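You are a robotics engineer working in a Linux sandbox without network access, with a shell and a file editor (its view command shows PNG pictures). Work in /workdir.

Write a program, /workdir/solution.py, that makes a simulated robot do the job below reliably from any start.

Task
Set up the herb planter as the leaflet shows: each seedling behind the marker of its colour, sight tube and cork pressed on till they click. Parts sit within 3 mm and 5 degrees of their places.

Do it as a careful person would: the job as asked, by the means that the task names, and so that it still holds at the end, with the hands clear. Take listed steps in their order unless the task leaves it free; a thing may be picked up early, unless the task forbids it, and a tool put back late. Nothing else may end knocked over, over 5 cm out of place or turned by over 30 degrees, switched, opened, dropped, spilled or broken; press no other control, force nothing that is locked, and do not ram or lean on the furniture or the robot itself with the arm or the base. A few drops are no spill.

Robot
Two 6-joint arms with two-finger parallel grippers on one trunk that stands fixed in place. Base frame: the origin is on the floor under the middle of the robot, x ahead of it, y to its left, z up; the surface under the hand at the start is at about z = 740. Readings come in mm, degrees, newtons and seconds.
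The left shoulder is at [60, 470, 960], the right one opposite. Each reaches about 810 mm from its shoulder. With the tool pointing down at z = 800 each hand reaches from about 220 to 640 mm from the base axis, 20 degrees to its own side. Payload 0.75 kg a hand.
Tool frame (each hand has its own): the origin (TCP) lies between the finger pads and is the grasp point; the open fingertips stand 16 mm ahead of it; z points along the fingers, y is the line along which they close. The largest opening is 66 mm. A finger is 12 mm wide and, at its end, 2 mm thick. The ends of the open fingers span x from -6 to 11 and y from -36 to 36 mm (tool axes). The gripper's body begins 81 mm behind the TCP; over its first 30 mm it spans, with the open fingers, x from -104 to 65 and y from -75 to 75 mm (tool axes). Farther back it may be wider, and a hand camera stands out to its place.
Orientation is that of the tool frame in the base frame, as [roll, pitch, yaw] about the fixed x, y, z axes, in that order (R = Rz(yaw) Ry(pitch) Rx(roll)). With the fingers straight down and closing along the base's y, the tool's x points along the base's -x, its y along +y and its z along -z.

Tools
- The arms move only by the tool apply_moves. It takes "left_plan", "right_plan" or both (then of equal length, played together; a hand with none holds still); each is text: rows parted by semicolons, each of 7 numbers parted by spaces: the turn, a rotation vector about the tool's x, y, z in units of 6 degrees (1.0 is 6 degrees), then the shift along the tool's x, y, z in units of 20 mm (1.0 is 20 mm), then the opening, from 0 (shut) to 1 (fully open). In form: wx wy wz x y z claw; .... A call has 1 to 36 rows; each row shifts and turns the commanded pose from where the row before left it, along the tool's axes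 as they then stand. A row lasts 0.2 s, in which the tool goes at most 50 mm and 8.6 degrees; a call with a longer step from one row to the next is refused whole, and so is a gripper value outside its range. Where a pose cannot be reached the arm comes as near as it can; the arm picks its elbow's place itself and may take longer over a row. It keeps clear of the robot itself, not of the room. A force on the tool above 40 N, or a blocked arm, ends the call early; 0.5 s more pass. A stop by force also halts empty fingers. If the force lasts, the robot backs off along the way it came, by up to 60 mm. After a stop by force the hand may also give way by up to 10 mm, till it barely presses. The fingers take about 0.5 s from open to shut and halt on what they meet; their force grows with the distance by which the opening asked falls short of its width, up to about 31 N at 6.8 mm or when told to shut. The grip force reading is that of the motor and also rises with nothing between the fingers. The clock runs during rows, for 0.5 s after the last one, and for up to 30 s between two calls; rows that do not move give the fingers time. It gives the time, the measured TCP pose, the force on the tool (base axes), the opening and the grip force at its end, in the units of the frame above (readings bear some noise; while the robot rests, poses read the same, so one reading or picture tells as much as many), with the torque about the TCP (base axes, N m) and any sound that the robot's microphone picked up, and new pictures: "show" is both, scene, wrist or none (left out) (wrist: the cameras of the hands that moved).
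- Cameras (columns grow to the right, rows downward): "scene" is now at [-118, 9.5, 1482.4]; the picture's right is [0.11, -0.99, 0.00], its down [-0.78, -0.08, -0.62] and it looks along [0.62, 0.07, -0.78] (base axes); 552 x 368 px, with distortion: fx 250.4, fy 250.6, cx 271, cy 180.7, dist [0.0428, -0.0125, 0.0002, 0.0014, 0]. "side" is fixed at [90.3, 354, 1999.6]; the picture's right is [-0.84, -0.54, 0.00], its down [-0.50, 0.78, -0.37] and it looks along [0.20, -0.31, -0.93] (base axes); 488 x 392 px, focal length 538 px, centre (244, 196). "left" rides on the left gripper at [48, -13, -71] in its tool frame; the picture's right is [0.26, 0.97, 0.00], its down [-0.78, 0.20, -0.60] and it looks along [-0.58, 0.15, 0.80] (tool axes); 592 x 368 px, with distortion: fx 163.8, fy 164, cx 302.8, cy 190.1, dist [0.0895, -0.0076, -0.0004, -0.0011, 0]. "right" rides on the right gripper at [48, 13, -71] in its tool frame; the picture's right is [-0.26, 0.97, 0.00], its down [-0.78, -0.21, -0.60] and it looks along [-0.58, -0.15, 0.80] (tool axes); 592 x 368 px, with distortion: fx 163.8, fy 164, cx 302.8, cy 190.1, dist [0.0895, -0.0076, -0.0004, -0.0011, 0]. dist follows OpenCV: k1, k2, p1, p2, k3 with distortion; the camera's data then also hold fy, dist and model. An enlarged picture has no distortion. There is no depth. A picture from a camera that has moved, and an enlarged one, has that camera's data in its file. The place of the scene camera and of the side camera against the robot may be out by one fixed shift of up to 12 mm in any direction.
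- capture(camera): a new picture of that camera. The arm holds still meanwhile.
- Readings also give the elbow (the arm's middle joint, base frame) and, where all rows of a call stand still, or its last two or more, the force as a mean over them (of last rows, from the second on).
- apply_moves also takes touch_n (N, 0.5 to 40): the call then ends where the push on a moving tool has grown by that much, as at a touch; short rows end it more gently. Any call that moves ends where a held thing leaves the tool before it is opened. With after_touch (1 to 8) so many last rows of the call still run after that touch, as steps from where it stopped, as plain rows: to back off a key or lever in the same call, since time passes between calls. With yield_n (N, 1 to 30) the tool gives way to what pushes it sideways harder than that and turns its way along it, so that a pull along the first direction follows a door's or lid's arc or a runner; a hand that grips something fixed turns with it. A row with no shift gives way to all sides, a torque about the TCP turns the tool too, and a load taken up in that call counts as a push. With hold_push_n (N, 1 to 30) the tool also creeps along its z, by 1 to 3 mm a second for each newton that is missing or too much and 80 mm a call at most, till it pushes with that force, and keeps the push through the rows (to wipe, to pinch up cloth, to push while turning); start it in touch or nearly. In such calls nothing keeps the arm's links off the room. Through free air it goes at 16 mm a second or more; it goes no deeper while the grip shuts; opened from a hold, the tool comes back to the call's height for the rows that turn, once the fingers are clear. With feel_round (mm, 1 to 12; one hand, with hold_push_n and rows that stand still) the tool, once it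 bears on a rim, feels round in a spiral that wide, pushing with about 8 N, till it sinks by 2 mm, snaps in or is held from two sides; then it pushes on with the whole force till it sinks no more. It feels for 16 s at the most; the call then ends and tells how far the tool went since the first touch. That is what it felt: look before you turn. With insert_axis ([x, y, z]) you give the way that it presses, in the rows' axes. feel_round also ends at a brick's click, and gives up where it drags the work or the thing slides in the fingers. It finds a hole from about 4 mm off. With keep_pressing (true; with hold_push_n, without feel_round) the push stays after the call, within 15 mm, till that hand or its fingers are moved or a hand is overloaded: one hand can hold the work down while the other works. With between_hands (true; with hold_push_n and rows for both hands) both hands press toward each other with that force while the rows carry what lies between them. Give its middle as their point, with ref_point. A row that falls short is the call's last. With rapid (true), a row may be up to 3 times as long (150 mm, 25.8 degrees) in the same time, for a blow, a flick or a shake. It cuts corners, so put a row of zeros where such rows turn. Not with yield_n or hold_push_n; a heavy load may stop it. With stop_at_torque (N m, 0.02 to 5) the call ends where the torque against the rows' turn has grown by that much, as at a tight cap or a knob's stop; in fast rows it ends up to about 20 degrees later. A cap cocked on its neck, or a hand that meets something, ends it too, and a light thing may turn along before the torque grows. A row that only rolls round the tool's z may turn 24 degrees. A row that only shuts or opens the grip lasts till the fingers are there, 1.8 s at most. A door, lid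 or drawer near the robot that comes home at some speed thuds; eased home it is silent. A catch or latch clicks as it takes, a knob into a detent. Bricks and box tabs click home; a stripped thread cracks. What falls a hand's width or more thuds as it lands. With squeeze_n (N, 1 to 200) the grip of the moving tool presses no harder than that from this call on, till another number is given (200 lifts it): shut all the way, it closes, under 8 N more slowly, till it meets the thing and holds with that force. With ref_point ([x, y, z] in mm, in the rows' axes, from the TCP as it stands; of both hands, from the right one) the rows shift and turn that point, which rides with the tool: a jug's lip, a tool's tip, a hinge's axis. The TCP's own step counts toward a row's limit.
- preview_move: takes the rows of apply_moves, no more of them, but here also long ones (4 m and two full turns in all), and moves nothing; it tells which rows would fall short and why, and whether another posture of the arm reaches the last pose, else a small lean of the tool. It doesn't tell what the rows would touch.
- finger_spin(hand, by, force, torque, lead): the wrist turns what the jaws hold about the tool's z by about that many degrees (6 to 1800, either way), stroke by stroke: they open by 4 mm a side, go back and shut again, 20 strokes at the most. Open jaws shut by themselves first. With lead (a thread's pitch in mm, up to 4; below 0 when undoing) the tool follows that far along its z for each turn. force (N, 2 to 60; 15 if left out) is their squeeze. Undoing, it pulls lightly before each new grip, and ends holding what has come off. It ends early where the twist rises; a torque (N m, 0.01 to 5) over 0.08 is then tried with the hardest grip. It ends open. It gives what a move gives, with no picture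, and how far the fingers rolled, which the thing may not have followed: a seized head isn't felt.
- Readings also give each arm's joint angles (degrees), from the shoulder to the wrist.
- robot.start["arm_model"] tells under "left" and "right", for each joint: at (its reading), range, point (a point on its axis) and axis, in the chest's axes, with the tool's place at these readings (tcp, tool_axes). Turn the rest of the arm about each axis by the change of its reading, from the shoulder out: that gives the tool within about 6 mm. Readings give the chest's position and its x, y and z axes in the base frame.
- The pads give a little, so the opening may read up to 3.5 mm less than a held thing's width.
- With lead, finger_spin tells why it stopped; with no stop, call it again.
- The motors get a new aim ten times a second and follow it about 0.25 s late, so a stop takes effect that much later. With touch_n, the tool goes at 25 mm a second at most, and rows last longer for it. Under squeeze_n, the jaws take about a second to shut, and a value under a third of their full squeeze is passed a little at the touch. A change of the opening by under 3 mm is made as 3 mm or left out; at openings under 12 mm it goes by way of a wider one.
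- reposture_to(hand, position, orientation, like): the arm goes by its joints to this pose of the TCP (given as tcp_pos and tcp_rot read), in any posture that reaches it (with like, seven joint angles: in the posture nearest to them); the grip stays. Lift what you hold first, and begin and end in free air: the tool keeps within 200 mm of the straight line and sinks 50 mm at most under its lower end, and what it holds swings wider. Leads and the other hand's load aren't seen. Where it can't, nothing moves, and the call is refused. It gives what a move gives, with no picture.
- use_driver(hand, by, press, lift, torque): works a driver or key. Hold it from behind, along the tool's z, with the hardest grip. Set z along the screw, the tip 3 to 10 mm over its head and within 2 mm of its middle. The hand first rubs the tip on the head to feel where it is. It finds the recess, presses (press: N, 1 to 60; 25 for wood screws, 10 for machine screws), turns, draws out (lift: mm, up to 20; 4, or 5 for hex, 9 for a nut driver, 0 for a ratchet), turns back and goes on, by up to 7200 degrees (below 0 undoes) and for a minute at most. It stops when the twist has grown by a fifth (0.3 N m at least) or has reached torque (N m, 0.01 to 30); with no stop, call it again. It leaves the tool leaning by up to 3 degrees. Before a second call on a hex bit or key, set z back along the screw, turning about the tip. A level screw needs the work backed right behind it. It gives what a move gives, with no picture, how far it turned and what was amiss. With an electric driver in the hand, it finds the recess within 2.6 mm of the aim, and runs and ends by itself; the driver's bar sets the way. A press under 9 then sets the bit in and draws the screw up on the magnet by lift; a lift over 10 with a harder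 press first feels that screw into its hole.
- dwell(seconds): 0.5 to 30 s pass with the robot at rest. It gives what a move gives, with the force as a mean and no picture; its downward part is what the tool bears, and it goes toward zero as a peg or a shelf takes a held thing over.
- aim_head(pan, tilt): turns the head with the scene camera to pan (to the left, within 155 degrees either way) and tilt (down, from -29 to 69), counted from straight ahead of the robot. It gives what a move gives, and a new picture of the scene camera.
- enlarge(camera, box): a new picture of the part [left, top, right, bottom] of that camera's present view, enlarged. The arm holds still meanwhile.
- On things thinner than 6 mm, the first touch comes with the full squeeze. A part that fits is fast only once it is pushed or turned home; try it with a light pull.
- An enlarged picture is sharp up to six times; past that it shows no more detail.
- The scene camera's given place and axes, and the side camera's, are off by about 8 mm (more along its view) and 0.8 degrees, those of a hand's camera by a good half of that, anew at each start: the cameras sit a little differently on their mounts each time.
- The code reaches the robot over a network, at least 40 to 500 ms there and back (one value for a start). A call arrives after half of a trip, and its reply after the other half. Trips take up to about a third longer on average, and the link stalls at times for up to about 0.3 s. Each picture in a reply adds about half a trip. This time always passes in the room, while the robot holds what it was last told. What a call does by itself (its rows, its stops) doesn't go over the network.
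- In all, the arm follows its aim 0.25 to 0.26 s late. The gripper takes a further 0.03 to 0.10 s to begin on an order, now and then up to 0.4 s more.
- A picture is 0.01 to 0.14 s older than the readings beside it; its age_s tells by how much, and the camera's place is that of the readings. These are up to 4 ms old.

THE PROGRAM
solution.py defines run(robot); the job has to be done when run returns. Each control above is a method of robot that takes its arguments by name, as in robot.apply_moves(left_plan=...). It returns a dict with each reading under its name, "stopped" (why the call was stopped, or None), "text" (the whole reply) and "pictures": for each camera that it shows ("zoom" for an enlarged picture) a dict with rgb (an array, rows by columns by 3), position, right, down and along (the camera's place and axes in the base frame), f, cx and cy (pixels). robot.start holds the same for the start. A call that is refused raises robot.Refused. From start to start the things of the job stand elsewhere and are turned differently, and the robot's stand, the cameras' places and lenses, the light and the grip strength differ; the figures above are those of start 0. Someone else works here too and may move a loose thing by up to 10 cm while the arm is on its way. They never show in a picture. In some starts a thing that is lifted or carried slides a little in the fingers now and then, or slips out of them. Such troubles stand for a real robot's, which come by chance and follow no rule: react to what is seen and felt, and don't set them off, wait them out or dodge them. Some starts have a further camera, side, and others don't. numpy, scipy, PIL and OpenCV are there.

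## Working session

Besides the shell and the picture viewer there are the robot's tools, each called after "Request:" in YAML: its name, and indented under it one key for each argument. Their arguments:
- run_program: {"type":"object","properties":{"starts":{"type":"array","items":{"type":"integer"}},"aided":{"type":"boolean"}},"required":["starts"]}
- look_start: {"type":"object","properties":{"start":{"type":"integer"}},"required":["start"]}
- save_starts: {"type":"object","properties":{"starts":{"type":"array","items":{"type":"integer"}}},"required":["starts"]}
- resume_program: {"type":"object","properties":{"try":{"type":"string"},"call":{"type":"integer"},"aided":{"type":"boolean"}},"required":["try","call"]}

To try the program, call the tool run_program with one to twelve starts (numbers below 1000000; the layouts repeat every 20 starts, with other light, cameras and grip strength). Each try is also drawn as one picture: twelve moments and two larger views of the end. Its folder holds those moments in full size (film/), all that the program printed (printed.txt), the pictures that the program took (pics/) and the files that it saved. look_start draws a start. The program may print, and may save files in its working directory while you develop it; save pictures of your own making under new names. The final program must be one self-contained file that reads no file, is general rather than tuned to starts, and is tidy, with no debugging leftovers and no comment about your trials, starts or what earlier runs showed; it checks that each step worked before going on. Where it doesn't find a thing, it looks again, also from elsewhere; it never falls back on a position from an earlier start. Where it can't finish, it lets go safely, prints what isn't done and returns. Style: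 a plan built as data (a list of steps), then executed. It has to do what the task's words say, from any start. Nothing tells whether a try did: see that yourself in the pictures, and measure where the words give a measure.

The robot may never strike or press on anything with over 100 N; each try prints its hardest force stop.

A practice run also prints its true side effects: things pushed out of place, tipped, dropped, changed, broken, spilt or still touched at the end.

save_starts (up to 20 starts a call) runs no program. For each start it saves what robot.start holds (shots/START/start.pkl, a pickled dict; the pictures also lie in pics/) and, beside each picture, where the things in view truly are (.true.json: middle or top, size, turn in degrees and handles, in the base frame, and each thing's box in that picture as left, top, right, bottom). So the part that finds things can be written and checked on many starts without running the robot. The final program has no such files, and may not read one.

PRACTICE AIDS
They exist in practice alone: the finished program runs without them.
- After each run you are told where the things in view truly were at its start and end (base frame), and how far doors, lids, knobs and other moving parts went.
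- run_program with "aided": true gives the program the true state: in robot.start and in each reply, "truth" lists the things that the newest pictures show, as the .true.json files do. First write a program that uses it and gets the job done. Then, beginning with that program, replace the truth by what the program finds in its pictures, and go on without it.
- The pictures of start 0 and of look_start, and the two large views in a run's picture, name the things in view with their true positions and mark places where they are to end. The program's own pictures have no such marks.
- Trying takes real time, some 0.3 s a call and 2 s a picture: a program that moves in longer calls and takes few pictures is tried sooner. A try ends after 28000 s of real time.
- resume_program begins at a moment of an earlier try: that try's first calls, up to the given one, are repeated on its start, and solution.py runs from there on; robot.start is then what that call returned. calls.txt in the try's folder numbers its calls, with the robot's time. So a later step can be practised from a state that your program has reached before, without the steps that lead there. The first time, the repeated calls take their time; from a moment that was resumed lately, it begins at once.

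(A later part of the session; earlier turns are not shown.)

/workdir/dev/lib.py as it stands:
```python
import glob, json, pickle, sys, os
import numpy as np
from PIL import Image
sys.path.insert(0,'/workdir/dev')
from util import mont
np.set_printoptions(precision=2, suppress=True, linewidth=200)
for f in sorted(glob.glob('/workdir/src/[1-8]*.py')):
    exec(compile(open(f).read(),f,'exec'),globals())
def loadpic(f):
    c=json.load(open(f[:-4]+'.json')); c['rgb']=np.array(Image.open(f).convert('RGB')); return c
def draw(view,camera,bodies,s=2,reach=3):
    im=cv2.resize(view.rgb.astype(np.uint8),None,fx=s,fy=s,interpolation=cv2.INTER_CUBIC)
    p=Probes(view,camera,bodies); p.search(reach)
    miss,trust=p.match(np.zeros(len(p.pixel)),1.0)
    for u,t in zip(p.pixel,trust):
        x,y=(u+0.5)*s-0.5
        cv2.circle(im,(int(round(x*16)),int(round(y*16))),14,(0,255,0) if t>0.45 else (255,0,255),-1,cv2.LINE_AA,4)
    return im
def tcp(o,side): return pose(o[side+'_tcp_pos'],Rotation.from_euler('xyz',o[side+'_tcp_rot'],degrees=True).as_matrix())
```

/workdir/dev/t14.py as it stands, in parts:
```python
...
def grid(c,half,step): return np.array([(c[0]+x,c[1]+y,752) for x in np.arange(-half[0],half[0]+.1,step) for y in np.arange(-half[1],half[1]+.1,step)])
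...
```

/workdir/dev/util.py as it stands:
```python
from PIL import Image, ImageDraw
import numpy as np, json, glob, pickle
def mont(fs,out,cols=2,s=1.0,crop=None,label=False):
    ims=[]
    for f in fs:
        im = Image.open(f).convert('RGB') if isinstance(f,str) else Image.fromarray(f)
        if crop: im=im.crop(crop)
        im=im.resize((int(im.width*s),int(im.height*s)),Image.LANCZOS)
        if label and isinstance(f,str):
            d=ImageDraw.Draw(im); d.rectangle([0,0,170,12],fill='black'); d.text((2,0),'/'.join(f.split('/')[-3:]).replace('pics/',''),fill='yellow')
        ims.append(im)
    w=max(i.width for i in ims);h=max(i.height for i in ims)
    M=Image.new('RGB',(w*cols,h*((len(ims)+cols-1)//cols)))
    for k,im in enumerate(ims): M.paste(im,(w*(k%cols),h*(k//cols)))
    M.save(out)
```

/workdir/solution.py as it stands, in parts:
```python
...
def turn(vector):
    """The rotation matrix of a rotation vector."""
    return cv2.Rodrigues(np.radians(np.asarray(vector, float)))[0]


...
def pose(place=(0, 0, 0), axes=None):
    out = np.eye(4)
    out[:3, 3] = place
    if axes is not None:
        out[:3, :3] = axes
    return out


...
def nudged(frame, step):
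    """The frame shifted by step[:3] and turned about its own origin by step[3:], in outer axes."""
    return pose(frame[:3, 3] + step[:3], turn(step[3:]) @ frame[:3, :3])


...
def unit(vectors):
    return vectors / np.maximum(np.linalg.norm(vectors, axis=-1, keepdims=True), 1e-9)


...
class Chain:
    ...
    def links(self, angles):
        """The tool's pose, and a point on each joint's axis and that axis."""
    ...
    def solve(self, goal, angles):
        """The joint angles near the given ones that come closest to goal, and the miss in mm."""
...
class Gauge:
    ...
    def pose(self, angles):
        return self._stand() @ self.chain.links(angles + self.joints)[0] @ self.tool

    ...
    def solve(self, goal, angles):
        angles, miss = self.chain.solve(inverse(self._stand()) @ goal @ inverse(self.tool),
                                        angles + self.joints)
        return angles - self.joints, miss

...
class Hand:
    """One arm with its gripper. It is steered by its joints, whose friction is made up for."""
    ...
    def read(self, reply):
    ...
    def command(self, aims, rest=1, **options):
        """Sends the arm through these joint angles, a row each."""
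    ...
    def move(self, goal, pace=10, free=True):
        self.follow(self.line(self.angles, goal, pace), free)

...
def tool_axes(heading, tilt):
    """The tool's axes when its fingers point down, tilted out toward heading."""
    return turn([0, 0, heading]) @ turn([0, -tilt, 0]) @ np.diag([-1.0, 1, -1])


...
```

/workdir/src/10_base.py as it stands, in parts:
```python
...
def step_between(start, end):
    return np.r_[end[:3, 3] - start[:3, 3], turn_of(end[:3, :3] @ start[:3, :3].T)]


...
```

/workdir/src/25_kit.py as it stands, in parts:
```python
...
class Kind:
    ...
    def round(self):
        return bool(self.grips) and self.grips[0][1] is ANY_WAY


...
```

View /workdir/runs/012_start0/film.png

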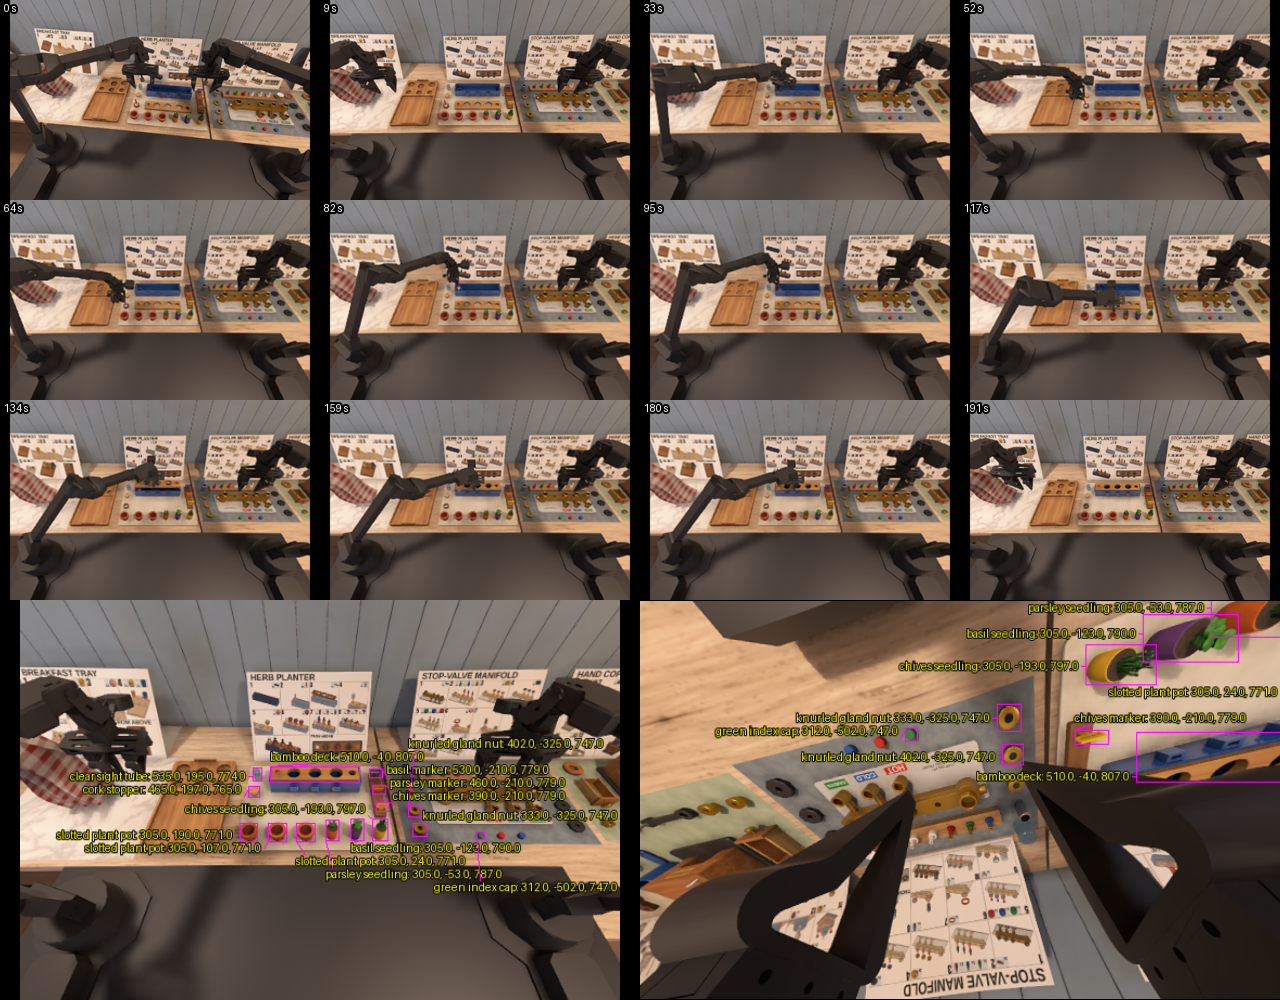

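```bash
cd /workdir && python3 - <<'E'
import pickle,numpy as np,glob
np.set_printoptions(precision=2,suppress=True,linewidth=250)
for f in glob.glob('runs/*/creep.pkl')[:3]:
    L=pickle.load(open(f,'rb'));print(f)
    for j in (5,4,0,3,2):
        A=np.array([a[j] for k,a,q in L if k==j]);Q=np.array([q for k,a,q in L if k==j])
        print(j,'step',A[0]);print(np.round(Q[:,j]*100).astype(int))
E
cat dev/t11.py dev/t12.py | head -40; sed -n 17,24p runs/012_start0/calls.txt | cut -c1-600
```

```text
runs/010_start70/creep.pkl
5 step 0.10000000000000009
[ 16  18  14  49  50  30  26 142 146 124 124 145 249 249 251 202 201 201 268 289 289 296 294 234 235 235 215 216 217 216]
4 step 0.060000000000002274
[  5   9   9   7  17  19  21  20  14  14  80  85  90  91  90  91  91 160 165 152 155 159 163 165 102 102 115 115 116 119]
0 step 0.03999999999999915
[ 0  0  0  1 12 23 23 34 34 32 39 39 40 42 49 58 58 61 79 81 82 82 83 83 83 81 84 83 75 70]
3 step 0.10000000000000009
[  1   1  38  38  38  49  49  88  80  80  80 173 180 181 181 182 185 184 204 203 203 204 204 203 222 154 153 153 153 154]
2 step 0.0799999999999983
[ -2  35  38  59  78  80  84  89  93 130 132 135 135 135 138 144 151 162 182 180 183 180 179 178 154 159 145 142 137 124]
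from lib import *
L=[o for f in glob.glob('../runs/008_*/servo.pkl') for o in pickle.load(open(f,'rb'))]
for tag in ('far','down','down2','fix0','fix1','fix2','trim0','trim1','trim2','in'):
    E=np.array([o['e'] for o in L if o['tag']==tag]);Q=np.array([o['q']-o['want'] for o in L if o['tag']==tag])
    print(tag.ljust(6),'mean',E.mean(0),'rms',np.sqrt((E**2).mean(0)),'max xy %.1f'%np.hypot(E[:,0],E[:,1]).max(),'q',np.sqrt((Q**2).mean(0)))
for j in range(6):
    d=np.array([[o['want'][j]-o['q0'][j],o['q'][j]-o['want'][j],o['aim'][j]-o['q'][j]] for o in L if o['tag'] in('down2','fix0','fix1','fix2','in')])
    print(j,[ '%.2f+-%.2f'%((d[m,1]*np.sign(d[m,0])).mean(),(d[m,1]*np.sign(d[m,0])).std()) for m in [(np.abs(d[:,0])>a)&(np.abs(d[:,0])<=b) for a,b in((0,.06),(.06,.15),(.15,.3),(.3,5))] if m.any()])
from lib import *
for st,d in ((0,'007_start0'),(3,'007_start23'),(6,'005_start6')):
    s=pickle.load(open(f'../shots/{st}/start.pkl','rb'))
    L=pickle.load(open(f'../runs/{d}/log.pkl','rb'))
    C=Chain(s,'left');E=[]
    for o in L:
        if o.get('cmd') is None or o['cmd'][0]!='left': continue
        q=np.array(o['left_joint angles'])[JOINTS];e=step_between(C.links(q)[0],tcp(o,'left'));E.append(e)
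        if st==0 and 2<len(E)<21: print(q,e,C.solve(pose(o['cmd'][1],o['cmd'][2]),q)[0]-q)
    print(np.mean(E,0),np.std(E,0))
17 52.5 s capture
18 54.8 s apply_moves
19 56.0 s apply_moves
20 57.3 s apply_moves
21 59.1 s apply_moves
22 59.2 s capture
23 59.4 s enlarge
24 62.6 s apply_moves
```

```bash
cd /workdir && cat dev/t13.py | head -30; cat > dev/exp4.py <<'E'
import pickle
def run(robot):
    H=Hand(robot,'left');G=Hand(robot,'right')
    G.move(G.home,35)
    P=np.array([440,80,900]);yaw=np.degrees(np.arctan2(P[1]-470,P[0]-60));g=pose(P,tool_axes(yaw,28))
    H.move(g,30);H.move(g);log=[]
    a0=H.aim.copy();T0=H.chain.links(a0)[0]
    for j in range(6):
        for k in range(26):
            d=np.eye(6)[j]*k*(0.15 if j<3 else 0.1)
            a=H.chain.solve(nudged(T0,d),a0)[0]
            H.command([a0-3,a0-3,a0-1.5,a],2)
            log.append((j,k,H.chain.links(a)[0],H.read_pose,a,H.angles))
    pickle.dump(log,open('stairs.pkl','wb'))
E
cat src/[1-5]*.py dev/exp4.py > solution.py
```

```text
from lib import *
def ortho(M):
    u,_,v=np.linalg.svd(M);return u@v
def axes(R,a,b,d):
    A=unit(np.round(R[:,a]/d)*d);B=np.round(R[:,b]/d)*d;B=unit(B-A*(A@B));M=np.zeros((3,3));M[:,a]=A;M[:,b]=B;c=3-a-b
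    M[:,c]=np.cross(M[:,(c+1)%3],M[:,(c+2)%3]);return M
H={'none':lambda R:R}
for d in (0.5,1,0.573): H['euler%g'%d]=lambda R,d=d:Rotation.from_euler('xyz',np.round(Rotation.from_matrix(R).as_euler('xyz',degrees=True)/d)*d,degrees=True).as_matrix()
H['rotvec']=lambda R:Rotation.from_rotvec(np.round(Rotation.from_matrix(R).as_rotvec(),2)).as_matrix()
H['quat']=lambda R:Rotation.from_quat(np.round(Rotation.from_matrix(R).as_quat(),2)).as_matrix()
H['mat']=lambda R:ortho(np.round(R,2))
for a in range(3):
    for b in range(3):
        if a!=b: H['ax%d%d'%(a,b)]=lambda R,a=a,b=b:axes(R,a,b,0.01)
res={k:[] for k in H}
for st,d in ((0,'007_start0'),(3,'007_start23'),(6,'005_start6'),(0,'005_start0'),(14,'005_start14')):
    s=pickle.load(open(f'../shots/{st}/start.pkl','rb'))
    L=pickle.load(open(f'../runs/{d}/log.pkl','rb'))
    for side in ('left','right'):
        C=Chain(s,side);O=[o for o in L if o.get('cmd') is not None and o['cmd'][0]==side][:(21 if '007' in d else 12)]
        if len(O)<5: continue
        for k,h in H.items():
            E=[]
            for o in O:
                q=C.solve(tcp(o,side),np.array(o[side+'_joint angles'])[JOINTS])[0]
                E.append(C.solve(pose(o['cmd'][1],h(o['cmd'][2])),q)[0]-q)
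            res[k].append(np.std(E,0)[3:])
for k,v in res.items(): print(k.ljust(10),np.mean(v,0),np.array(v)[:,0])
```

Request:
run_program:
  starts: [0]
  aided: true

```text
start 0: the program crashed; ended at 7 s after 4 calls; force stops 0; side effects: none; picture: runs/013_start0/film.png
truly, at the start (base frame, mm): level float middle [390.0, 195.0, 785.0], turned -90.0 degrees; bamboo deck middle [394.0, -5.0, 763.0], turned -90.0 degrees; slotted plant pot middle [305.0, 190.0, 771.0], turned -90.0 degrees; basil seedling middle [305.0, -123.0, 790.0], turned -90.0 degrees; basil marker middle [530.0, -210.0, 779.0], turned -90.0 degrees; slotted plant pot middle [305.0, 107.0, 771.0], turned -90.0 degrees; chives seedling middle [305.0, -193.0, 797.0], turned -90.0 degrees; chives marker middle [390.0, -210.0, 779.0], turned -90.0 degrees; slotted plant pot middle [305.0, 24.0, 771.0], turned -90.0 degrees; parsley seedling middle [305.0, -53.0, 787.0], turned -90.0 degrees; parsley marker middle [460.0, -210.0, 779.0], turned -90.0 degrees; clear sight tube middle [535.0, 195.0, 774.0], turned -90.0 degrees; cork stopper middle [465.0, 197.0, 765.0], turned -90.0 degrees; potting board middle [430.0, -5.0, 754.0], turned -90.0 degrees; blue planter trough middle [503.0, -5.0, 777.0], turned -90.0 degrees; knurled gland nut middle [333.0, -325.0, 747.0], turned -90.0 degrees
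truly, at the end (base frame, mm): level float middle [390.0, 195.0, 785.0], turned -90.0 degrees; bamboo deck middle [394.0, -5.0, 763.0], turned -90.0 degrees; slotted plant pot middle [305.0, 190.0, 771.0], turned -90.0 degrees; basil seedling middle [305.0, -123.0, 790.0], turned -90.0 degrees; basil marker middle [530.0, -210.0, 779.0], turned -90.0 degrees; slotted plant pot middle [305.0, 107.0, 771.0], turned -90.0 degrees; chives seedling middle [305.0, -193.0, 797.0], turned -90.0 degrees; chives marker middle [390.0, -210.0, 779.0], turned -90.0 degrees; slotted plant pot middle [305.0, 24.0, 771.0], turned -90.0 degrees; parsley seedling middle [305.0, -53.0, 787.0], turned -90.0 degrees; parsley marker middle [460.0, -210.0, 779.0], turned -90.0 degrees; clear sight tube middle [535.0, 195.0, 774.0], turned -90.0 degrees; cork stopper middle [465.0, 197.0, 765.0], turned -90.0 degrees; blue planter trough middle [503.0, -5.0, 777.0], turned -90.0 degrees; potting board middle [430.0, -5.0, 754.0], turned -90.0 degrees; knurled gland nut middle [333.0, -325.0, 747.0], turned -90.0 degrees
Traceback (most recent call last):
  File "solution.py", line 1339, in run
    H.command([a0-3,a0-3,a0-1.5,a],2)
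    ~~~~~~~~~^^^^^^^^^^^^^^^^^^^^^^^^
  File "solution.py", line 1066, in command
    reply = self.robot.apply_moves(**{f'{self.side}_plan': rows, 'show': 'none'}, **options)
Refused: row 1 steps farther than a row can; nothing moved
```

```bash
cd /workdir/dev && cat > t17.py <<'E'
from lib import *
L=pickle.load(open(sorted(glob.glob('../runs/*/stairs.pkl'))[-1],'rb'))
T0,R0=L[0][2],L[0][3]
def e(T): return np.r_[T[:3,3],Rotation.from_matrix(T[:3,:3]).as_euler('xyz',degrees=True)]
print(e(T0),e(R0))
import matplotlib;matplotlib.use('Agg');import matplotlib.pyplot as plt
fig,ax=plt.subplots(2,6,figsize=(20,8))
for j in range(6):
    D=np.array([step_between(R0,o[3]) for o in L if o[0]==j]);Q=np.array([o[5]-L[0][5]-(o[4]-L[0][4]) for o in L if o[0]==j])
    ax[0,j].plot(D,'.-');ax[0,j].grid();ax[1,j].plot(Q,'.-');ax[1,j].grid()
ax[0,0].legend('x y z rx ry rz'.split());plt.tight_layout();plt.savefig('../pics/m.png',dpi=80)
E
python3 t17.py
```

```text
Traceback (most recent call last):
  File "/workdir/dev/t17.py", line 2, in <module>
    L=pickle.load(open(sorted(glob.glob('../runs/*/stairs.pkl'))[-1],'rb'))
                       ~~~~~~~~~~~~~~~~~~~~~~~~~~~~~~~~~~~~~~~~~^^^^
IndexError: list index out of range
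```

```bash
cd /workdir && sed -i 's/H.command(\[a0-3,a0-3,a0-1.5,a\],2)/H.command([a0-1,a0-2.5,a0-2.5,a0-1,a],2)/' dev/exp4.py && cat src/[1-5]*.py dev/exp4.py > solution.py
```

```text
(no output)
```

Request:
run_program:
  starts: [0]
  aided: true

```text
start 0: the program ran to its end; ended at 324 s after 159 calls; force stops 0; side effects: none; picture: runs/014_start0/film.png
truly, at the start (base frame, mm): level float middle [390.0, 195.0, 785.0], turned -90.0 degrees; bamboo deck middle [394.0, -5.0, 763.0], turned -90.0 degrees; slotted plant pot middle [305.0, 190.0, 771.0], turned -90.0 degrees; basil seedling middle [305.0, -123.0, 790.0], turned -90.0 degrees; basil marker middle [530.0, -210.0, 779.0], turned -90.0 degrees; slotted plant pot middle [305.0, 107.0, 771.0], turned -90.0 degrees; chives seedling middle [305.0, -193.0, 797.0], turned -90.0 degrees; chives marker middle [390.0, -210.0, 779.0], turned -90.0 degrees; slotted plant pot middle [305.0, 24.0, 771.0], turned -90.0 degrees; parsley seedling middle [305.0, -53.0, 787.0], turned -90.0 degrees; parsley marker middle [460.0, -210.0, 779.0], turned -90.0 degrees; clear sight tube middle [535.0, 195.0, 774.0], turned -90.0 degrees; cork stopper middle [465.0, 197.0, 765.0], turned -90.0 degrees; potting board middle [430.0, -5.0, 754.0], turned -90.0 degrees; blue planter trough middle [503.0, -5.0, 777.0], turned -90.0 degrees; knurled gland nut middle [333.0, -325.0, 747.0], turned -90.0 degrees
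truly, at the end (base frame, mm): level float middle [390.0, 195.0, 785.0], turned -90.0 degrees; bamboo deck middle [394.0, -5.0, 763.0], turned -90.0 degrees; slotted plant pot middle [305.0, 190.0, 771.0], turned -90.0 degrees; basil seedling middle [305.0, -123.0, 790.0], turned -90.0 degrees; basil marker middle [530.0, -210.0, 779.0], turned -90.0 degrees; slotted plant pot middle [305.0, 107.0, 771.0], turned -90.0 degrees; chives seedling middle [305.0, -193.0, 797.0], turned -90.0 degrees; chives marker middle [390.0, -210.0, 779.0], turned -90.0 degrees; slotted plant pot middle [305.0, 24.0, 771.0], turned -90.0 degrees; parsley seedling middle [305.0, -53.0, 787.0], turned -90.0 degrees; parsley marker middle [460.0, -210.0, 779.0], turned -90.0 degrees; clear sight tube middle [535.0, 195.0, 774.0], turned -90.0 degrees; cork stopper middle [465.0, 197.0, 765.0], turned -90.0 degrees; blue planter trough middle [503.0, -5.0, 777.0], turned -90.0 degrees; potting board middle [430.0, -5.0, 754.0], turned -90.0 degrees; knurled gland nut middle [333.0, -325.0, 747.0], turned -90.0 degrees
```

```bash
cd /workdir/dev && python3 t17.py
```

```text
[ 440.63   75.82  905.27 -179.83   28.89  134.18] [ 441.7   75.6  910.  -179.8   29.6  134.2]Traceback (most recent call last):
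  File "/workdir/dev/t17.py", line 6, in <module>
    import matplotlib;matplotlib.use('Agg');import matplotlib.pyplot as plt
    ^^^^^^^^^^^^^^^^^
ModuleNotFoundError: No module named 'matplotlib'
```

View /workdir/pics/m.png

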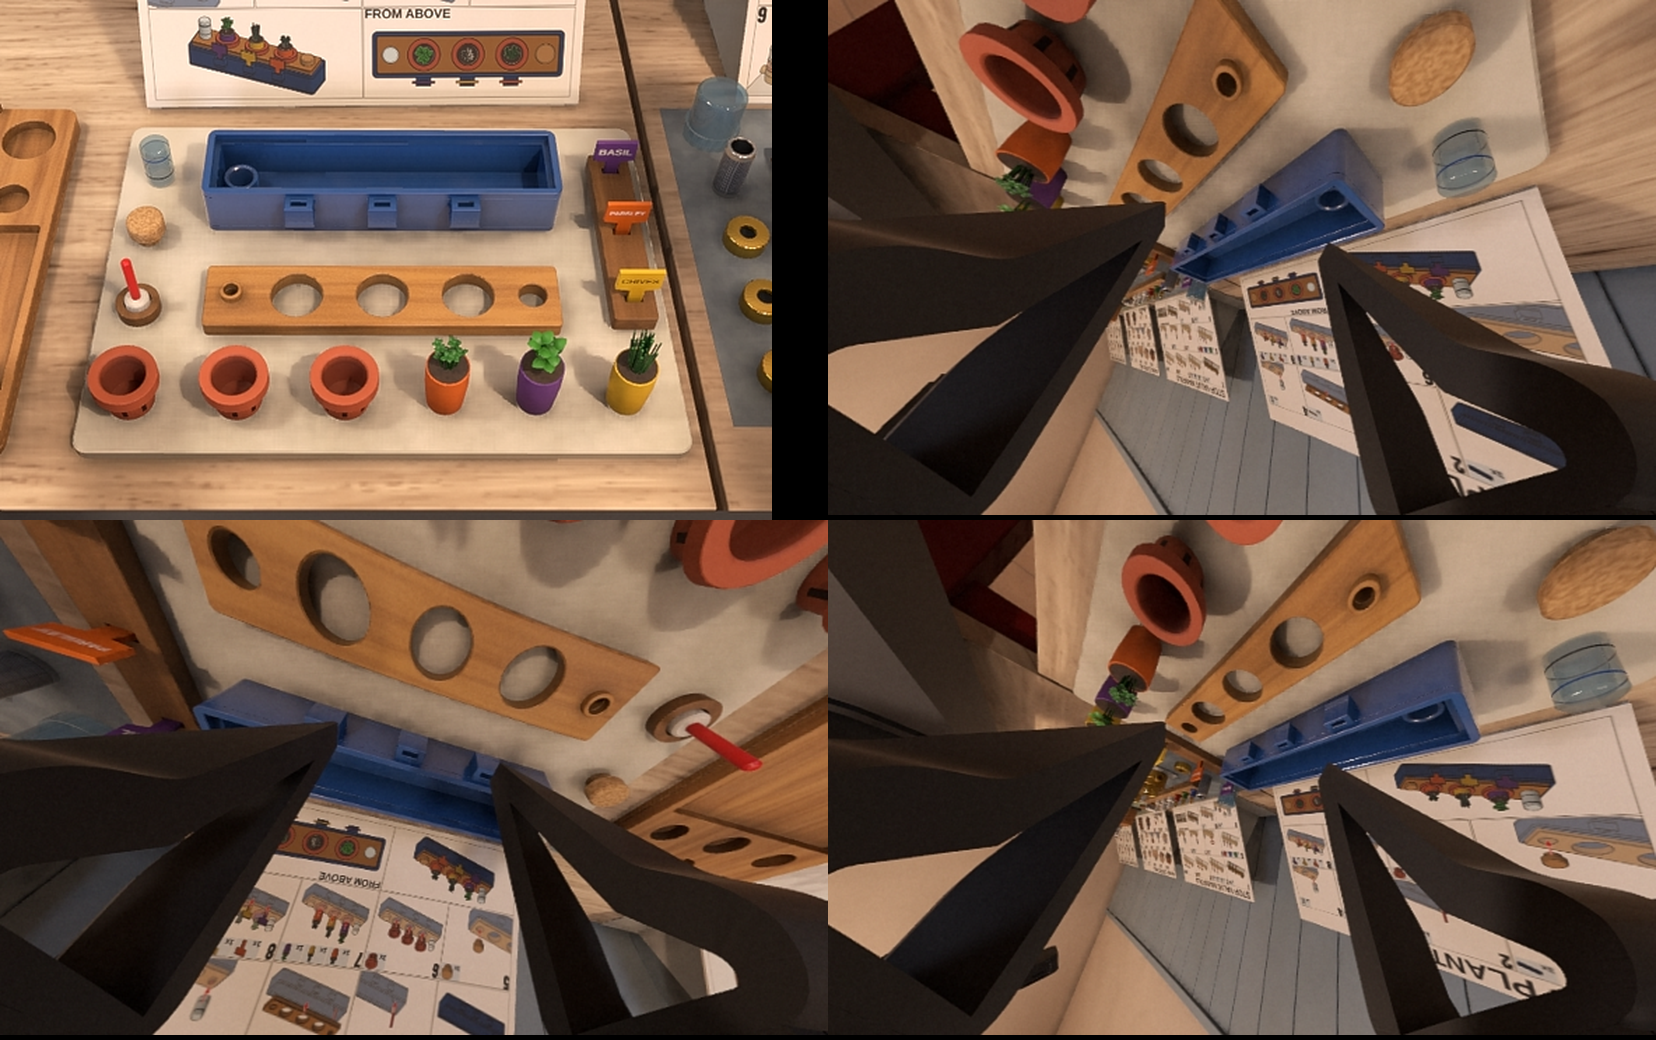

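```bash
cd /workdir/dev && cat > t17.py <<'E'
from lib import *
np.set_printoptions(precision=1,suppress=True,linewidth=250)
L=pickle.load(open(sorted(glob.glob('../runs/*/stairs.pkl'))[-1],'rb'))
T0,R0=L[0][2],L[0][3]
for j in range(6):
    D=np.array([step_between(R0,o[3]) for o in L if o[0]==j])
    print('sweep',j)
    for i in range(6):
        if np.ptp(D[:,i])>0.25: print('  ',i,' '.join('%3d'%v for v in np.round(D[:,i]*10)))
E
python3 t17.py
```

```text
sweep 0
   0   0   3  19  29   6   6  14  30  11  20  -3  36  30  33  16  -2  25  36  42  29  26  36  47  50  47  31
   1   0  -4  -3  -3  24   5 -18  -1 -10 -15   9  22  -2  13   8  23  19   1   3   0   9   7  17  10  24   4
   2   0  -9  11  16  21  14  21  18  11  20  25  32  21  15  30  18  36  31  32  26  16  30  23  42  21  11
   3   0   2  -1   0   3   1  -1  -1   0   0  -1  -1  -1   2   0  -1  -1  -2   2  -1   0   1  -1   0  -1   1
   4   0  -1   0  -3   0   1  -1   1   0  -5  -1  -3  -1  -3   1  -1  -1  -3  -1  -1   2  -4  -1  -3  -2   1
   5   0  -1   0  -3   0   0  -1   0  -1  -2  -2  -2   3  -2   1  -1  -2  -2   0  -1  -2  -1   2  -3  -1   1
sweep 1
   0  10  -3 -16   5  -5  11  -7 -17 -13   0 -19  11   5  -6 -16 -20 -11   1  -7  12  -3  -9   0  -5  16   2
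   1  12  22  36  20  20  27  27  52  57  34  60  42  45  59  60  70  55  54  62  60  55  50  62  79  68  74
   2  20  22  26  20  30  48  27  30  21  28  18  23  53  37  55  48  51  44  34  37  37  43  31  17  23  19
   3  -1   1   0  -3  -2  -1   0   3   0  -1  -1   0   0   1  -1   0  -1  -1  -2   0   0  -1  -1   1   0   1
   4  -1   1   1   0  -3  -2   0   0   3  -3   0   0  -1  -1  -1   0  -1  -1   1  -3  -1   0   1  -1  -3   1
   5  -2   0   2  -1  -2  -2  -1  -1   1  -1  -1  -1   0   0   0   0  -1   0   0  -2  -1   0   0   1  -1   0
sweep 2
   0  -5   3 -15 -12   6   4  10  -1  -9 -21  -7  -1  11   8   0   6  -6 -22 -13   7   7   7   5  -3 -33  -9
   1  41  42  41  42  41  44  46  65  54  51  55  76  79  56  54  74  52  79  64  49  74  70  70  73  79  85
   2  53  33  32  50  54  55  55  57  60  28  33  55  53  55  74  76  64  61  70  76  68  66  83  77  59  71
   3   0  -1   1   0   0   0  -1  -1   2   2   3   0  -2   1  -1   1   1   2   1  -2   0  -1  -1  -1   0  -1
   4  -2   0  -1   0  -2   0  -3  -2  -2   3   2   0   1  -1   0  -1  -3   2  -1  -2  -2  -1  -1   0   0  -3
   5  -1   1   1   0  -2   0  -3  -2  -1   0   1   1   2  -4  -3  -3  -2  -1  -3  -2   0  -3  -3  -1   0   1
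sweep 3
   0  -2 -35  -4 -25   1   5  -5   6 -26  -3   7  -6  -7  -8  -7 -10  -6 -10 -20 -23  -6 -17 -29 -35 -22 -29
   1  78  61  71  88  97  92  89  84  73  57  87  80  62  84  98  88  83  92  68  80  82  70  80  92 113 104
   2  50  47  45  25  17  37  47  35  42  50  57  69  31  48  31  37  42  28  47  30  53  62  16  36  42  31
   3  -1   3   2   3   4   5   5   7   7   8  10  10  11  14  14  13  14  16  16  20  17  19  24  23  23  25
   4  -2   0  -3   1  -1   0   0   0   1  -4  -1  -2   0   1   1   2  -1   2  -1   2   0   1   2   2   2   2
   5   1  -3  -2  -2  -1   3  -1  -1  -1  -3  -2  -4  -3   2   2  -3  -2   2  -2  -1  -1   0   0  -1   0   1
sweep 4
   0 -24 -14 -16 -17  -3 -25  -6  -3  -4 -31 -21  -6  -4 -11 -13 -17 -11  -9 -28 -28 -43 -26 -23 -28 -28 -31
   1  88  78  85  85  80  95  82  66  77  79  95  94  91  96  79  86 109 104 105  91  89  82 103  84 107 115
   2  37  53  40  44  49  40  46  60  67  46  48  57  54  64  69  58  58  56  45  48  56  44  42  62  37  45
   3   3   1  -1  -1   0   0   1  -1   3   1  -1   0   0   1   1  -1   0   0   2   2  -3   0   2  -2   0   2
   4   0  -1   1   1   3   6   5   5   7  11   7   7  11  11  15  14  13  14  19  18  20  20  22  23  24  25
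   5  -1  -1  -1   0   1  -1   0   1   0  -1   0  -2  -2  -4  -3  -1  -1  -2  -2   0   0  -1  -1   0  -3   0
sweep 5
   0 -19 -21 -20 -37 -12 -32 -37 -29 -42 -21 -23 -18 -22 -12 -20 -21 -40 -23 -29 -31 -32 -18 -37 -30 -33 -26
   1 109 113 102 106  96  93  90 103  92  81 108  98 106 112  95  90 101 121 106 118 110 102 103  96 103 117
   2  51  37  50  44  59  47  77  50  55  62  55  60  62  66  67  55  61  49  65  42  57  60  52  67  63  60
   3  -1  -2   0   1   2  -1   0   1  -1   1   0   0  -2  -1   0  -1   0   2  -1  -1  -1  -2  -1   0  -1  -1
   4   1  -1  -1   2  -1   1  -1   1  -1   0   1   1   1   1  -3  -1   0   1   2  -1   1   2   2   0  -1   1
   5   0   0   0   4   4   4   5   5   6   6  12  10  11  14  10  15  17  13  18  18  20  23  22  21  22  26
```

```bash
cd /workdir/dev && cat > t17.py <<'E'
from lib import *
np.set_printoptions(precision=2,suppress=True,linewidth=250)
L=pickle.load(open(sorted(glob.glob('../runs/*/stairs.pkl'))[-1],'rb'))
n=np.arange(len(L))
for name,E in (('cart',np.array([step_between(o[2],o[3]) for o in L])),('joint',np.array([o[5]-o[4] for o in L]))):
    fitp=np.polynomial.polynomial.polyfit(n,E,4);E=E-np.polynomial.polynomial.polyval(n,fitp).T
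    print(name,'std',E.std(0),'lag1',[round(np.corrcoef(E[1:,i],E[:-1,i])[0,1],2) for i in range(6)]);print(np.corrcoef(E.T))
    print('max',np.abs(E).max(0),'kurt',(E**4).mean(0)/E.var(0)**2)
print((np.array([o[5] for o in L[:14]])-L[0][5]))
E
python3 t17.py
```

```text
cart std [1.04 1.05 1.03 0.12 0.15 0.14] lag1 [np.float64(0.16), np.float64(0.26), np.float64(0.19), np.float64(0.02), np.float64(0.03), np.float64(0.03)]
[[ 1.   -0.12  0.27 -0.14 -0.44 -0.1 ]
 [-0.12  1.   -0.24  0.1   0.22  0.18]
 [ 0.27 -0.24  1.   -0.18 -0.38 -0.22]
 [-0.14  0.1  -0.18  1.    0.16  0.03]
 [-0.44  0.22 -0.38  0.16  1.    0.36]
 [-0.1   0.18 -0.22  0.03  0.36  1.  ]]
max [2.82 2.57 2.82 0.37 0.37 0.39] kurt [2.58 2.48 2.76 3.11 2.56 2.89]
joint std [0.13 0.18 0.31 0.23 0.24 0.31] lag1 [np.float64(0.23), np.float64(0.21), np.float64(0.26), np.float64(0.06), np.float64(0.16), np.float64(0.16)]
[[ 1.    0.11 -0.12 -0.64  0.15  0.75]
 [ 0.11  1.   -0.78 -0.15  0.32  0.09]
 [-0.12 -0.78  1.    0.18 -0.71 -0.06]
 [-0.64 -0.15  0.18  1.   -0.17 -0.82]
 [ 0.15  0.32 -0.71 -0.17  1.    0.14]
 [ 0.75  0.09 -0.06 -0.82  0.14  1.  ]]
max [0.35 0.5  0.95 0.64 0.8  0.77] kurt [2.48 3.01 3.45 2.77 3.93 2.44]
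[[ 0.    0.    0.    0.    0.    0.  ]
 [ 0.05  0.2  -0.17 -0.22  0.08  0.05]
 [-0.19  0.14 -0.43  0.33  0.19 -0.43]
 [-0.24  0.19 -0.57  0.19  0.19 -0.71]
 [-0.2  -0.31  0.   -0.09  0.51 -0.19]
 [-0.1  -0.02 -0.33  0.08  0.55 -0.15]
 [ 0.01  0.19 -0.72  0.07  0.43 -0.14]
 [-0.31  0.24 -0.77  0.42  0.53 -0.6 ]
 [-0.03  0.17 -0.51  0.11  0.34 -0.2 ]
 [ 0.04  0.15 -0.57 -0.38  0.11 -0.  ]
 [-0.1  -0.38  0.14  0.25  0.14 -0.46]
 [-0.5  -0.21 -0.22  0.33  0.13 -0.96]
 [-0.19  0.14 -0.61 -0.09  0.26  0.17]
 [-0.33  0.08 -0.41 -0.07  0.23 -0.57]]
```

```bash
cd /workdir && cat > dev/exp5.py <<'E'
import pickle
def run(robot):
    H=Hand(robot,'left');G=Hand(robot,'right')
    G.move(G.home,35)
    P=np.array([440,80,900]);yaw=np.degrees(np.arctan2(P[1]-470,P[0]-60));g=pose(P,tool_axes(yaw,28))
    log=[]
    dirn=unit(np.array([1.,1,1]));rot=unit(np.array([1.,1,1]))
    for size,spin,rows in [(0,0,1),(.1,0,1),(.3,0,1),(.6,0,1),(1.2,0,1),(2.5,0,1),(.25,0,10),(0,.05,1),(0,.2,1),(.3,.02,1)]:
        H.move(g,30)
        def go(size,spin,rows):
            row=' '.join('%.6f'%v for v in (*(rot*spin/6),*(dirn*size/20),1))
            r=robot.apply_moves(left_plan=';'.join([row]*rows+['0 0 0 0 0 0 1']),show='none');H.read(r)
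            T=H.chain.links(H.aim)[0]
            for k in range(rows): T=T@pose(dirn*size,turn(rot*spin))
            H.aim=H.chain.solve(T,H.aim)[0]
            return T
        go(6*(size>0 or spin==0),spin*0+2*(size==0 and spin>0),2)
        for k in range(16):
            T=go(size,spin,rows)
            log.append(((size,spin,rows),k,T,H.read_pose,H.aim,H.angles))
    pickle.dump(log,open('stairs.pkl','wb'))
E
cat src/[1-5]*.py dev/exp5.py > solution.py; cat > dev/t17.py <<'E'
from lib import *
L=pickle.load(open(sorted(glob.glob('../runs/*/stairs.pkl'))[-1],'rb'))
for key in dict.fromkeys(o[0] for o in L):
    O=[o for o in L if o[0]==key];E=np.array([step_between(o[2],o[3]) for o in O]);E-=E[0]
    print(key)
    print('\n'.join('  '+' '.join('%3d'%v for v in np.round(E[:,i]*10))+'   |'+' '.join('%3d'%v for v in np.round(E[:,i+3]*10)) for i in range(3)))
E
```

```text
(no output)
```

Request:
run_program:
  starts: [0]
  aided: true

```text
start 0: the program ran to its end; ended at 222 s after 181 calls; force stops 0; side effects: none; picture: runs/015_start0/film.png
truly, at the start (base frame, mm): level float middle [390.0, 195.0, 785.0], turned -90.0 degrees; bamboo deck middle [394.0, -5.0, 763.0], turned -90.0 degrees; slotted plant pot middle [305.0, 190.0, 771.0], turned -90.0 degrees; basil seedling middle [305.0, -123.0, 790.0], turned -90.0 degrees; basil marker middle [530.0, -210.0, 779.0], turned -90.0 degrees; slotted plant pot middle [305.0, 107.0, 771.0], turned -90.0 degrees; chives seedling middle [305.0, -193.0, 797.0], turned -90.0 degrees; chives marker middle [390.0, -210.0, 779.0], turned -90.0 degrees; slotted plant pot middle [305.0, 24.0, 771.0], turned -90.0 degrees; parsley seedling middle [305.0, -53.0, 787.0], turned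 -90.0 degrees; parsley marker middle [460.0, -210.0, 779.0], turned -90.0 degrees; clear sight tube middle [535.0, 195.0, 774.0], turned -90.0 degrees; cork stopper middle [465.0, 197.0, 765.0], turned -90.0 degrees; potting board middle [430.0, -5.0, 754.0], turned -90.0 degrees; blue planter trough middle [503.0, -5.0, 777.0], turned -90.0 degrees; knurled gland nut middle [333.0, -325.0, 747.0], turned -90.0 degrees
truly, at the end (base frame, mm): level float middle [390.0, 195.0, 785.0], turned -90.0 degrees; bamboo deck middle [394.0, -5.0, 763.0], turned -90.0 degrees; slotted plant pot middle [305.0, 190.0, 771.0], turned -90.0 degrees; basil seedling middle [305.0, -123.0, 790.0], turned -90.0 degrees; basil marker middle [530.0, -210.0, 779.0], turned -90.0 degrees; slotted plant pot middle [305.0, 107.0, 771.0], turned -90.0 degrees; chives seedling middle [305.0, -193.0, 797.0], turned -90.0 degrees; chives marker middle [390.0, -210.0, 779.0], turned -90.0 degrees; slotted plant pot middle [305.0, 24.0, 771.0], turned -90.0 degrees; parsley seedling middle [305.0, -53.0, 787.0], turned -90.0 degrees; parsley marker middle [460.0, -210.0, 779.0], turned -90.0 degrees; clear sight tube middle [535.0, 195.0, 774.0], turned -90.0 degrees; cork stopper middle [465.0, 197.0, 765.0], turned -90.0 degrees; blue planter trough middle [503.0, -5.0, 777.0], turned -90.0 degrees; potting board middle [430.0, -5.0, 754.0], turned -90.0 degrees; knurled gland nut middle [333.0, -325.0, 747.0], turned -90.0 degrees
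```

```bash
cd /workdir/dev && python3 t17.py
```

```text
(0, 0, 1)
    0   0  -1  -1  -5  -5  -6  -3  -4  -4  -5  -6  -6  -6  -7  -8   |  0   0   0   1   1   1   1   1   1   1   1   1   2   2   2   2
    0   1   2   3   5   6   7   9   9  10  11   9  10  10  11  12   |  0   0   0   1   1   1   1   1   1   1   1   1   2   2   2   2
    0  -1  -4  -6  -9 -11 -13 -17 -18 -20 -22 -22 -24 -25 -27 -28   |  0   0   0   0   0   0   0   0   0   0   1   1   1   1   1   1
(0.1, 0, 1)
    0  -1  -3  -4  -5  -5  -7  -7  -8 -10 -11 -11 -11 -12 -13 -13   |  0   0   0  -1  -1  -1  -1  -1  -1  -1  -1  -1  -1  -1  -1  -1
    0   0   0   1   2   1   1   0   0   1   0   0   0   1   0   1   |  0   0   0  -1  -1  -1  -1  -1  -1  -1  -1  -1  -1  -1  -1  -1
    0   1   3  -2  -1   0   2   3  -1   0   2   3   3   4   6   7   |  0   0   0   0   0   0   0   0   0  -1  -1  -1  -1  -1  -1  -1
(0.3, 0, 1)
    0  -2  -4  -4  -2  -3  -1  -3  -1  -4  -5  -4  -7  -4  -5   5   |  0   0   0   0   0   0  -1  -1  -1  -1  -1  -1  -1  -1  -1  -1
    0  -2  -2  -4   2   2  -2  -3   1  -1  -3   1   0   3   2   9   |  0   0   0   0   0   0  -1  -1  -1  -1  -1  -1  -1  -1  -1  -1
    0   2   5   7   4   7  12  14  10  12  15  13  14  17  19  21   |  0   0   0   0   0   0   0   0   0   0   0  -1  -1  -1  -1  -1
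(0.6, 0, 1)
    0  -1  -4  -5  -4  -5  -7  -5   0   0  -5  -7  -8  -3  -5  -4   |  0   0   0   1   0   1   1   2   2   1   2   2   2   2   3   2
    0   3   1   3  -4   0  -3  -2   3  -1   2  -1   2   9   7   1   |  0   0   0   1   0   1   1   1   1   0   1   1   1   1   1   1
    0  -5  -4 -11  -6 -12 -10  -7  -6  -4 -12 -11  -7  -7  -5  -7   |  0  -1   0  -1  -1  -1  -1  -1  -1  -1  -1  -1  -1  -1  -1  -1
(1.2, 0, 1)
    0  -2  -2   5   2  11  10   1   0   8   8  11   9  11   6  10   |  0   1   0   1   1   0  -1   0  -1  -2  -3  -4  -4  -4  -4  -5
    0  10   4   9   9  11   4   3   1   2   3   1  -6   4  -1  -6   |  0   1   0  -1  -1  -1  -2  -1  -2  -2  -3  -3  -4  -4  -4  -5
    0  -6   5  10  13  22  33  27  33  45  45  56  60  63  67  78   |  0  -1  -1  -1  -1  -1  -1  -1  -1  -1  -1   0   0   0   0  -1
(2.5, 0, 1)
    0   2 -10  -7  -3   6  -3  -7  -1  -5  -4   0   2  -4  -2   3   |  0   0   1  -1  -1  -1   0   0  -1   0  -1   0  -1  -1   0  -1
    0   0   1  -6   0  -7  -8  -4 -10 -10 -15 -11  -8 -18 -14 -10   |  0   0   1  -1  -1  -1   0   0  -1   0   0   0  -1  -1   0  -1
    0  -4 -12   2   3  -4  -4 -12  -1  -4  -4  -6   0   3   3   1   |  0  -1  -1  -1   0   0   0   0   0   0  -1   0  -1  -1  -1   0
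(0.25, 0, 10)
    0  -6  -6 -10 -13  -6 -19 -15 -15 -14 -25 -20 -15 -24 -25 -31   |  0   0  -1  -1  -1  -1  -2  -2  -4  -3  -3  -4  -6  -5  -4  -6
    0  -3  -8 -16 -21 -18 -25 -32 -42 -34 -46 -53 -56 -58 -62 -70   |  0   0  -1  -1  -2  -2  -3  -3  -5  -4  -3  -4  -6  -5  -4  -6
    0   2  22  31  46  57  63  82  94  96 109 124 138 146 155 160   |  0   0   0  -1  -1  -1  -1  -1  -1  -1   0   0  -1  -1  -1  -1
(0, 0.05, 1)
    0   1   2   3   4   5   5   6   7   7   3   4   5   6   7   8   |  0   1   1   0   0  -1  -1  -1  -1  -1   3   3   2   3   3   3
    0  -1  -2  -3  -5  -5  -5  -6  -6  -7   2   1   0   0  -1  -2   |  0   0   0   0  -1  -1  -2  -2  -2  -3   0   0  -1  -1  -1  -2
    0  -7  -6  -7  -7  -7  -7  -7  -8  -8  -9  -8  -8  -8 -12 -12   |  0   0   1   1   2   2   2   3   3   4  -2  -1  -1  -1   0   0
(0, 0.2, 1)
    0   1   1   5   6   7  -3  -1   0   4   5   6   7   9  11   7   |  0  -1   1  -3  -3  -4  -3  -3  -4  -5  -6  -4  -5  -5  -7  -5
    0  -4   1  -4  -5  -5  -3  -4  -5  -1  -2  -6  -7  -8  -8  -3   |  0  -2  -3  -1  -2  -3  -1  -2  -3  -1  -2  -2  -3  -4  -5  -4
    0   7  14  28  29  30  35  36  38  50  52  70  71  71  73  60   |  0   2  -2  -1   1   2  -2   0   1  -3  -2  -1   0   2  -2  -1
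(0.3, 0.02, 1)
    0  -1  -2   0   8   7   8  10   8   9   8  10   9   8   6   5   |  0  -1  -1  -2  -2  -2  -2  -3  -3  -2  -2  -3  -4  -4  -4  -4
    0  -2  -3  -6  -4  -5  -2  -5  -6   1  -2  -6  -6  -7  -8  -8   |  0  -1  -1  -2  -2  -2  -2  -3  -3  -2  -3  -4  -4  -4  -4  -4
    0   3   6  10  15  19  19  22  25  21  25  29  30  33  35  36   |  0   0   0   0   0   0   0   0   0   0   1   1   1   1   1   1
```

```bash
cd /workdir/dev && cat > t17.py <<'E'
from lib import *
L=pickle.load(open(sorted(glob.glob('../runs/*/stairs.pkl'))[-1],'rb'))
for key in dict.fromkeys(o[0] for o in L):
    O=[o for o in L if o[0]==key];E=np.array([o[4]-o[5] for o in O])
    print(key,'travel',O[-1][4]-O[0][4])
    for i in (0,1,2): print('  '+' '.join('%4d'%v for v in np.round(E[:,i]*100))+'   |'+' '.join('%4d'%v for v in np.round(E[::2,i+3]*100)))
E
python3 t17.py
```

```text
(0, 0, 1) travel [0. 0. 0. 0. 0. 0.]
    -4   -3   -3   -2   -4   -3   -3    1    1    2    0   -3   -2   -2   -2   -2   | -31  -31  -30  -31  -34  -25  -23  -23
    43   43   43   38   43   42   43   34   34   34   35   33   29   28   29   30   | -28  -19  -22  -13  -22  -13  -26  -19
    41   38   32   38   24   21   16   25   22   19   14   16   22   21   16   12   |  21   22   21   23   28   11    7    7
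(0.1, 0, 1) travel [-0.11  0.04  0.18  0.1  -0.22 -0.18]
    12   12   10   10    9    9    7    6    6    6    5    5    5    4    3    3   | -49  -47  -48  -46  -45  -53  -53  -51
   -82  -79  -77  -73  -71  -70  -68  -67  -65  -61  -60  -59  -58  -55  -54  -53   | -48  -50  -25  -29   -8  -10  -12  -15
    48   45   45   27   24   25   25   27   11    6    8    9    8    5    7    6   |  38   34   34   31   29   44   43   41
(0.3, 0, 1) travel [-0.33  0.14  0.52  0.31 -0.65 -0.55]
    -6   -9  -11  -14   -6   -7   -8  -11   -7  -11  -13   -7  -11   -5   -7    9   |   8   13    8   10    8   14    3    0
   -74  -71  -68  -67  -65  -62  -61  -59  -56  -52  -51  -50  -45  -43  -42  -44   | -22  -28  -25  -25   -3  -10   -6  -14
    26   28   27   31   21   22   28   27   10   10   13    8    2    4    7   15   | -15  -24  -15  -19  -16  -26   -6   -1
(0.6, 0, 1) travel [-0.67  0.28  1.04  0.58 -1.31 -1.08]
    -6   -3   -8   -6  -11   -9  -12  -15   -5   -9  -11  -15  -14   -3   -6  -11   |   1    2   -4   -2    9   14   16   11
    36   36   39   29   31   29   25   27   28   29   26   28   35   38   35   31   | -11   -1    0  -24  -31  -18  -23  -40
    21    9    8   17   16   12   25   28   29   28   18   19   15    9   21   22   |  -6  -10    2   -1   -4  -13  -17   -6
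(1.2, 0, 1) travel [-1.34  0.6   2.02  1.26 -2.6  -2.25]
    -8    1   -5    2   -1   10    2   -7   -9    4    4    3   -5    6   -3   -1   | -18  -30  -15  -19   -9  -40  -25  -27
   -65  -59  -54  -52  -46  -43  -38  -37  -28  -23  -18  -11   -9    1    6    9   |   0   -3  -13  -24  -18  -11   -8  -14
     8  -11    0    7    2   15   25   14   10   22   12   18   20   10   11   26   |  -3   18   10   15   -3   35    5    9
(2.5, 0, 1) travel [-2.84  1.47  3.93  2.82 -5.32 -4.99]
    -1    2   -7  -10   -4   -2  -11  -11  -11  -15  -14  -11   -4  -20  -13   -7   | -11  -15  -12   -6   -8  -25  -25  -15
    53   47   53   61   64   40   45   48   49   48   43   40   49   49   48   49   |   1   13   15    4   13   14   10  -12
     6    7  -17   -5   -9   16   11  -10    8    7   11   17    9   17   22   14   |  19   26   17    6    7   19   36   19
(0.25, 0, 10) travel [-2.83  1.45  3.97  2.94 -5.34 -5.07]
   -16  -25  -29  -38  -50  -41  -59  -62  -71  -63  -82  -84  -80  -91  -95 -108   |  -2   11   39   49   62   69   59   81
   -49  -43  -28  -21  -11   -5   12   20   27   35   42   48   62   76   79   91   | -55  -75 -100 -108 -124 -173 -169 -223
    54   48   64   67   81   96   78  100  109  104  122  144  139  137  157  140   | -19  -40  -74  -91 -114 -139 -121 -156
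(0, 0.05, 1) travel [-0.17  0.21 -0.48  0.66  0.76 -1.07]
   -88  -90  -91  -92  -94  -94  -95  -96  -96  -98  -90  -91  -92  -92  -93  -94   |  41   52   60   68   76   65   72   82
    81   70   70   68   70   70   71   70   70   70   63   63   66   62   57   56   |-183 -183 -160 -150 -141 -204 -183 -185
   109  115  117  117  109  108  105  106  104  103  127  129  119  129  126  127   |-124 -140 -154 -167 -181 -120 -132 -147
(0, 0.2, 1) travel [-0.68  0.86 -1.96  2.5   3.14 -4.16]
  -101 -108 -106  -94  -98 -102  -96 -100 -105  -80  -84  -91  -95  -99  -88  -90   |  75  102   67   39   73   17   57   31
    11   20   28   30   34   39   47   50   55   60   65   63   67   69   76   70   |-164 -164 -162 -177 -144 -156 -198 -158
   102   95  100  120  112  102  105   99   92  106   99  145  136  129  116  105   |-158 -153 -163 -120 -176  -97 -154 -106
(0.3, 0.02, 1) travel [-0.42  0.23  0.31  0.7  -0.35 -1.14]
   -96  -99 -101 -103  -92  -95  -91  -93  -96  -89  -93  -95  -98  -99 -102 -104   |  42   51   39   43   50   53   60   69
   -37  -31  -30  -26  -28  -26  -22  -20  -16  -16  -15  -10   -7   -4    0    2   |-212 -202 -206 -206 -197 -206 -183 -185
   155  148  151  150  164  167  162  161  159  155  160  154  151  151  149  148   | -94 -109  -84  -89 -102 -105 -117 -131
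```

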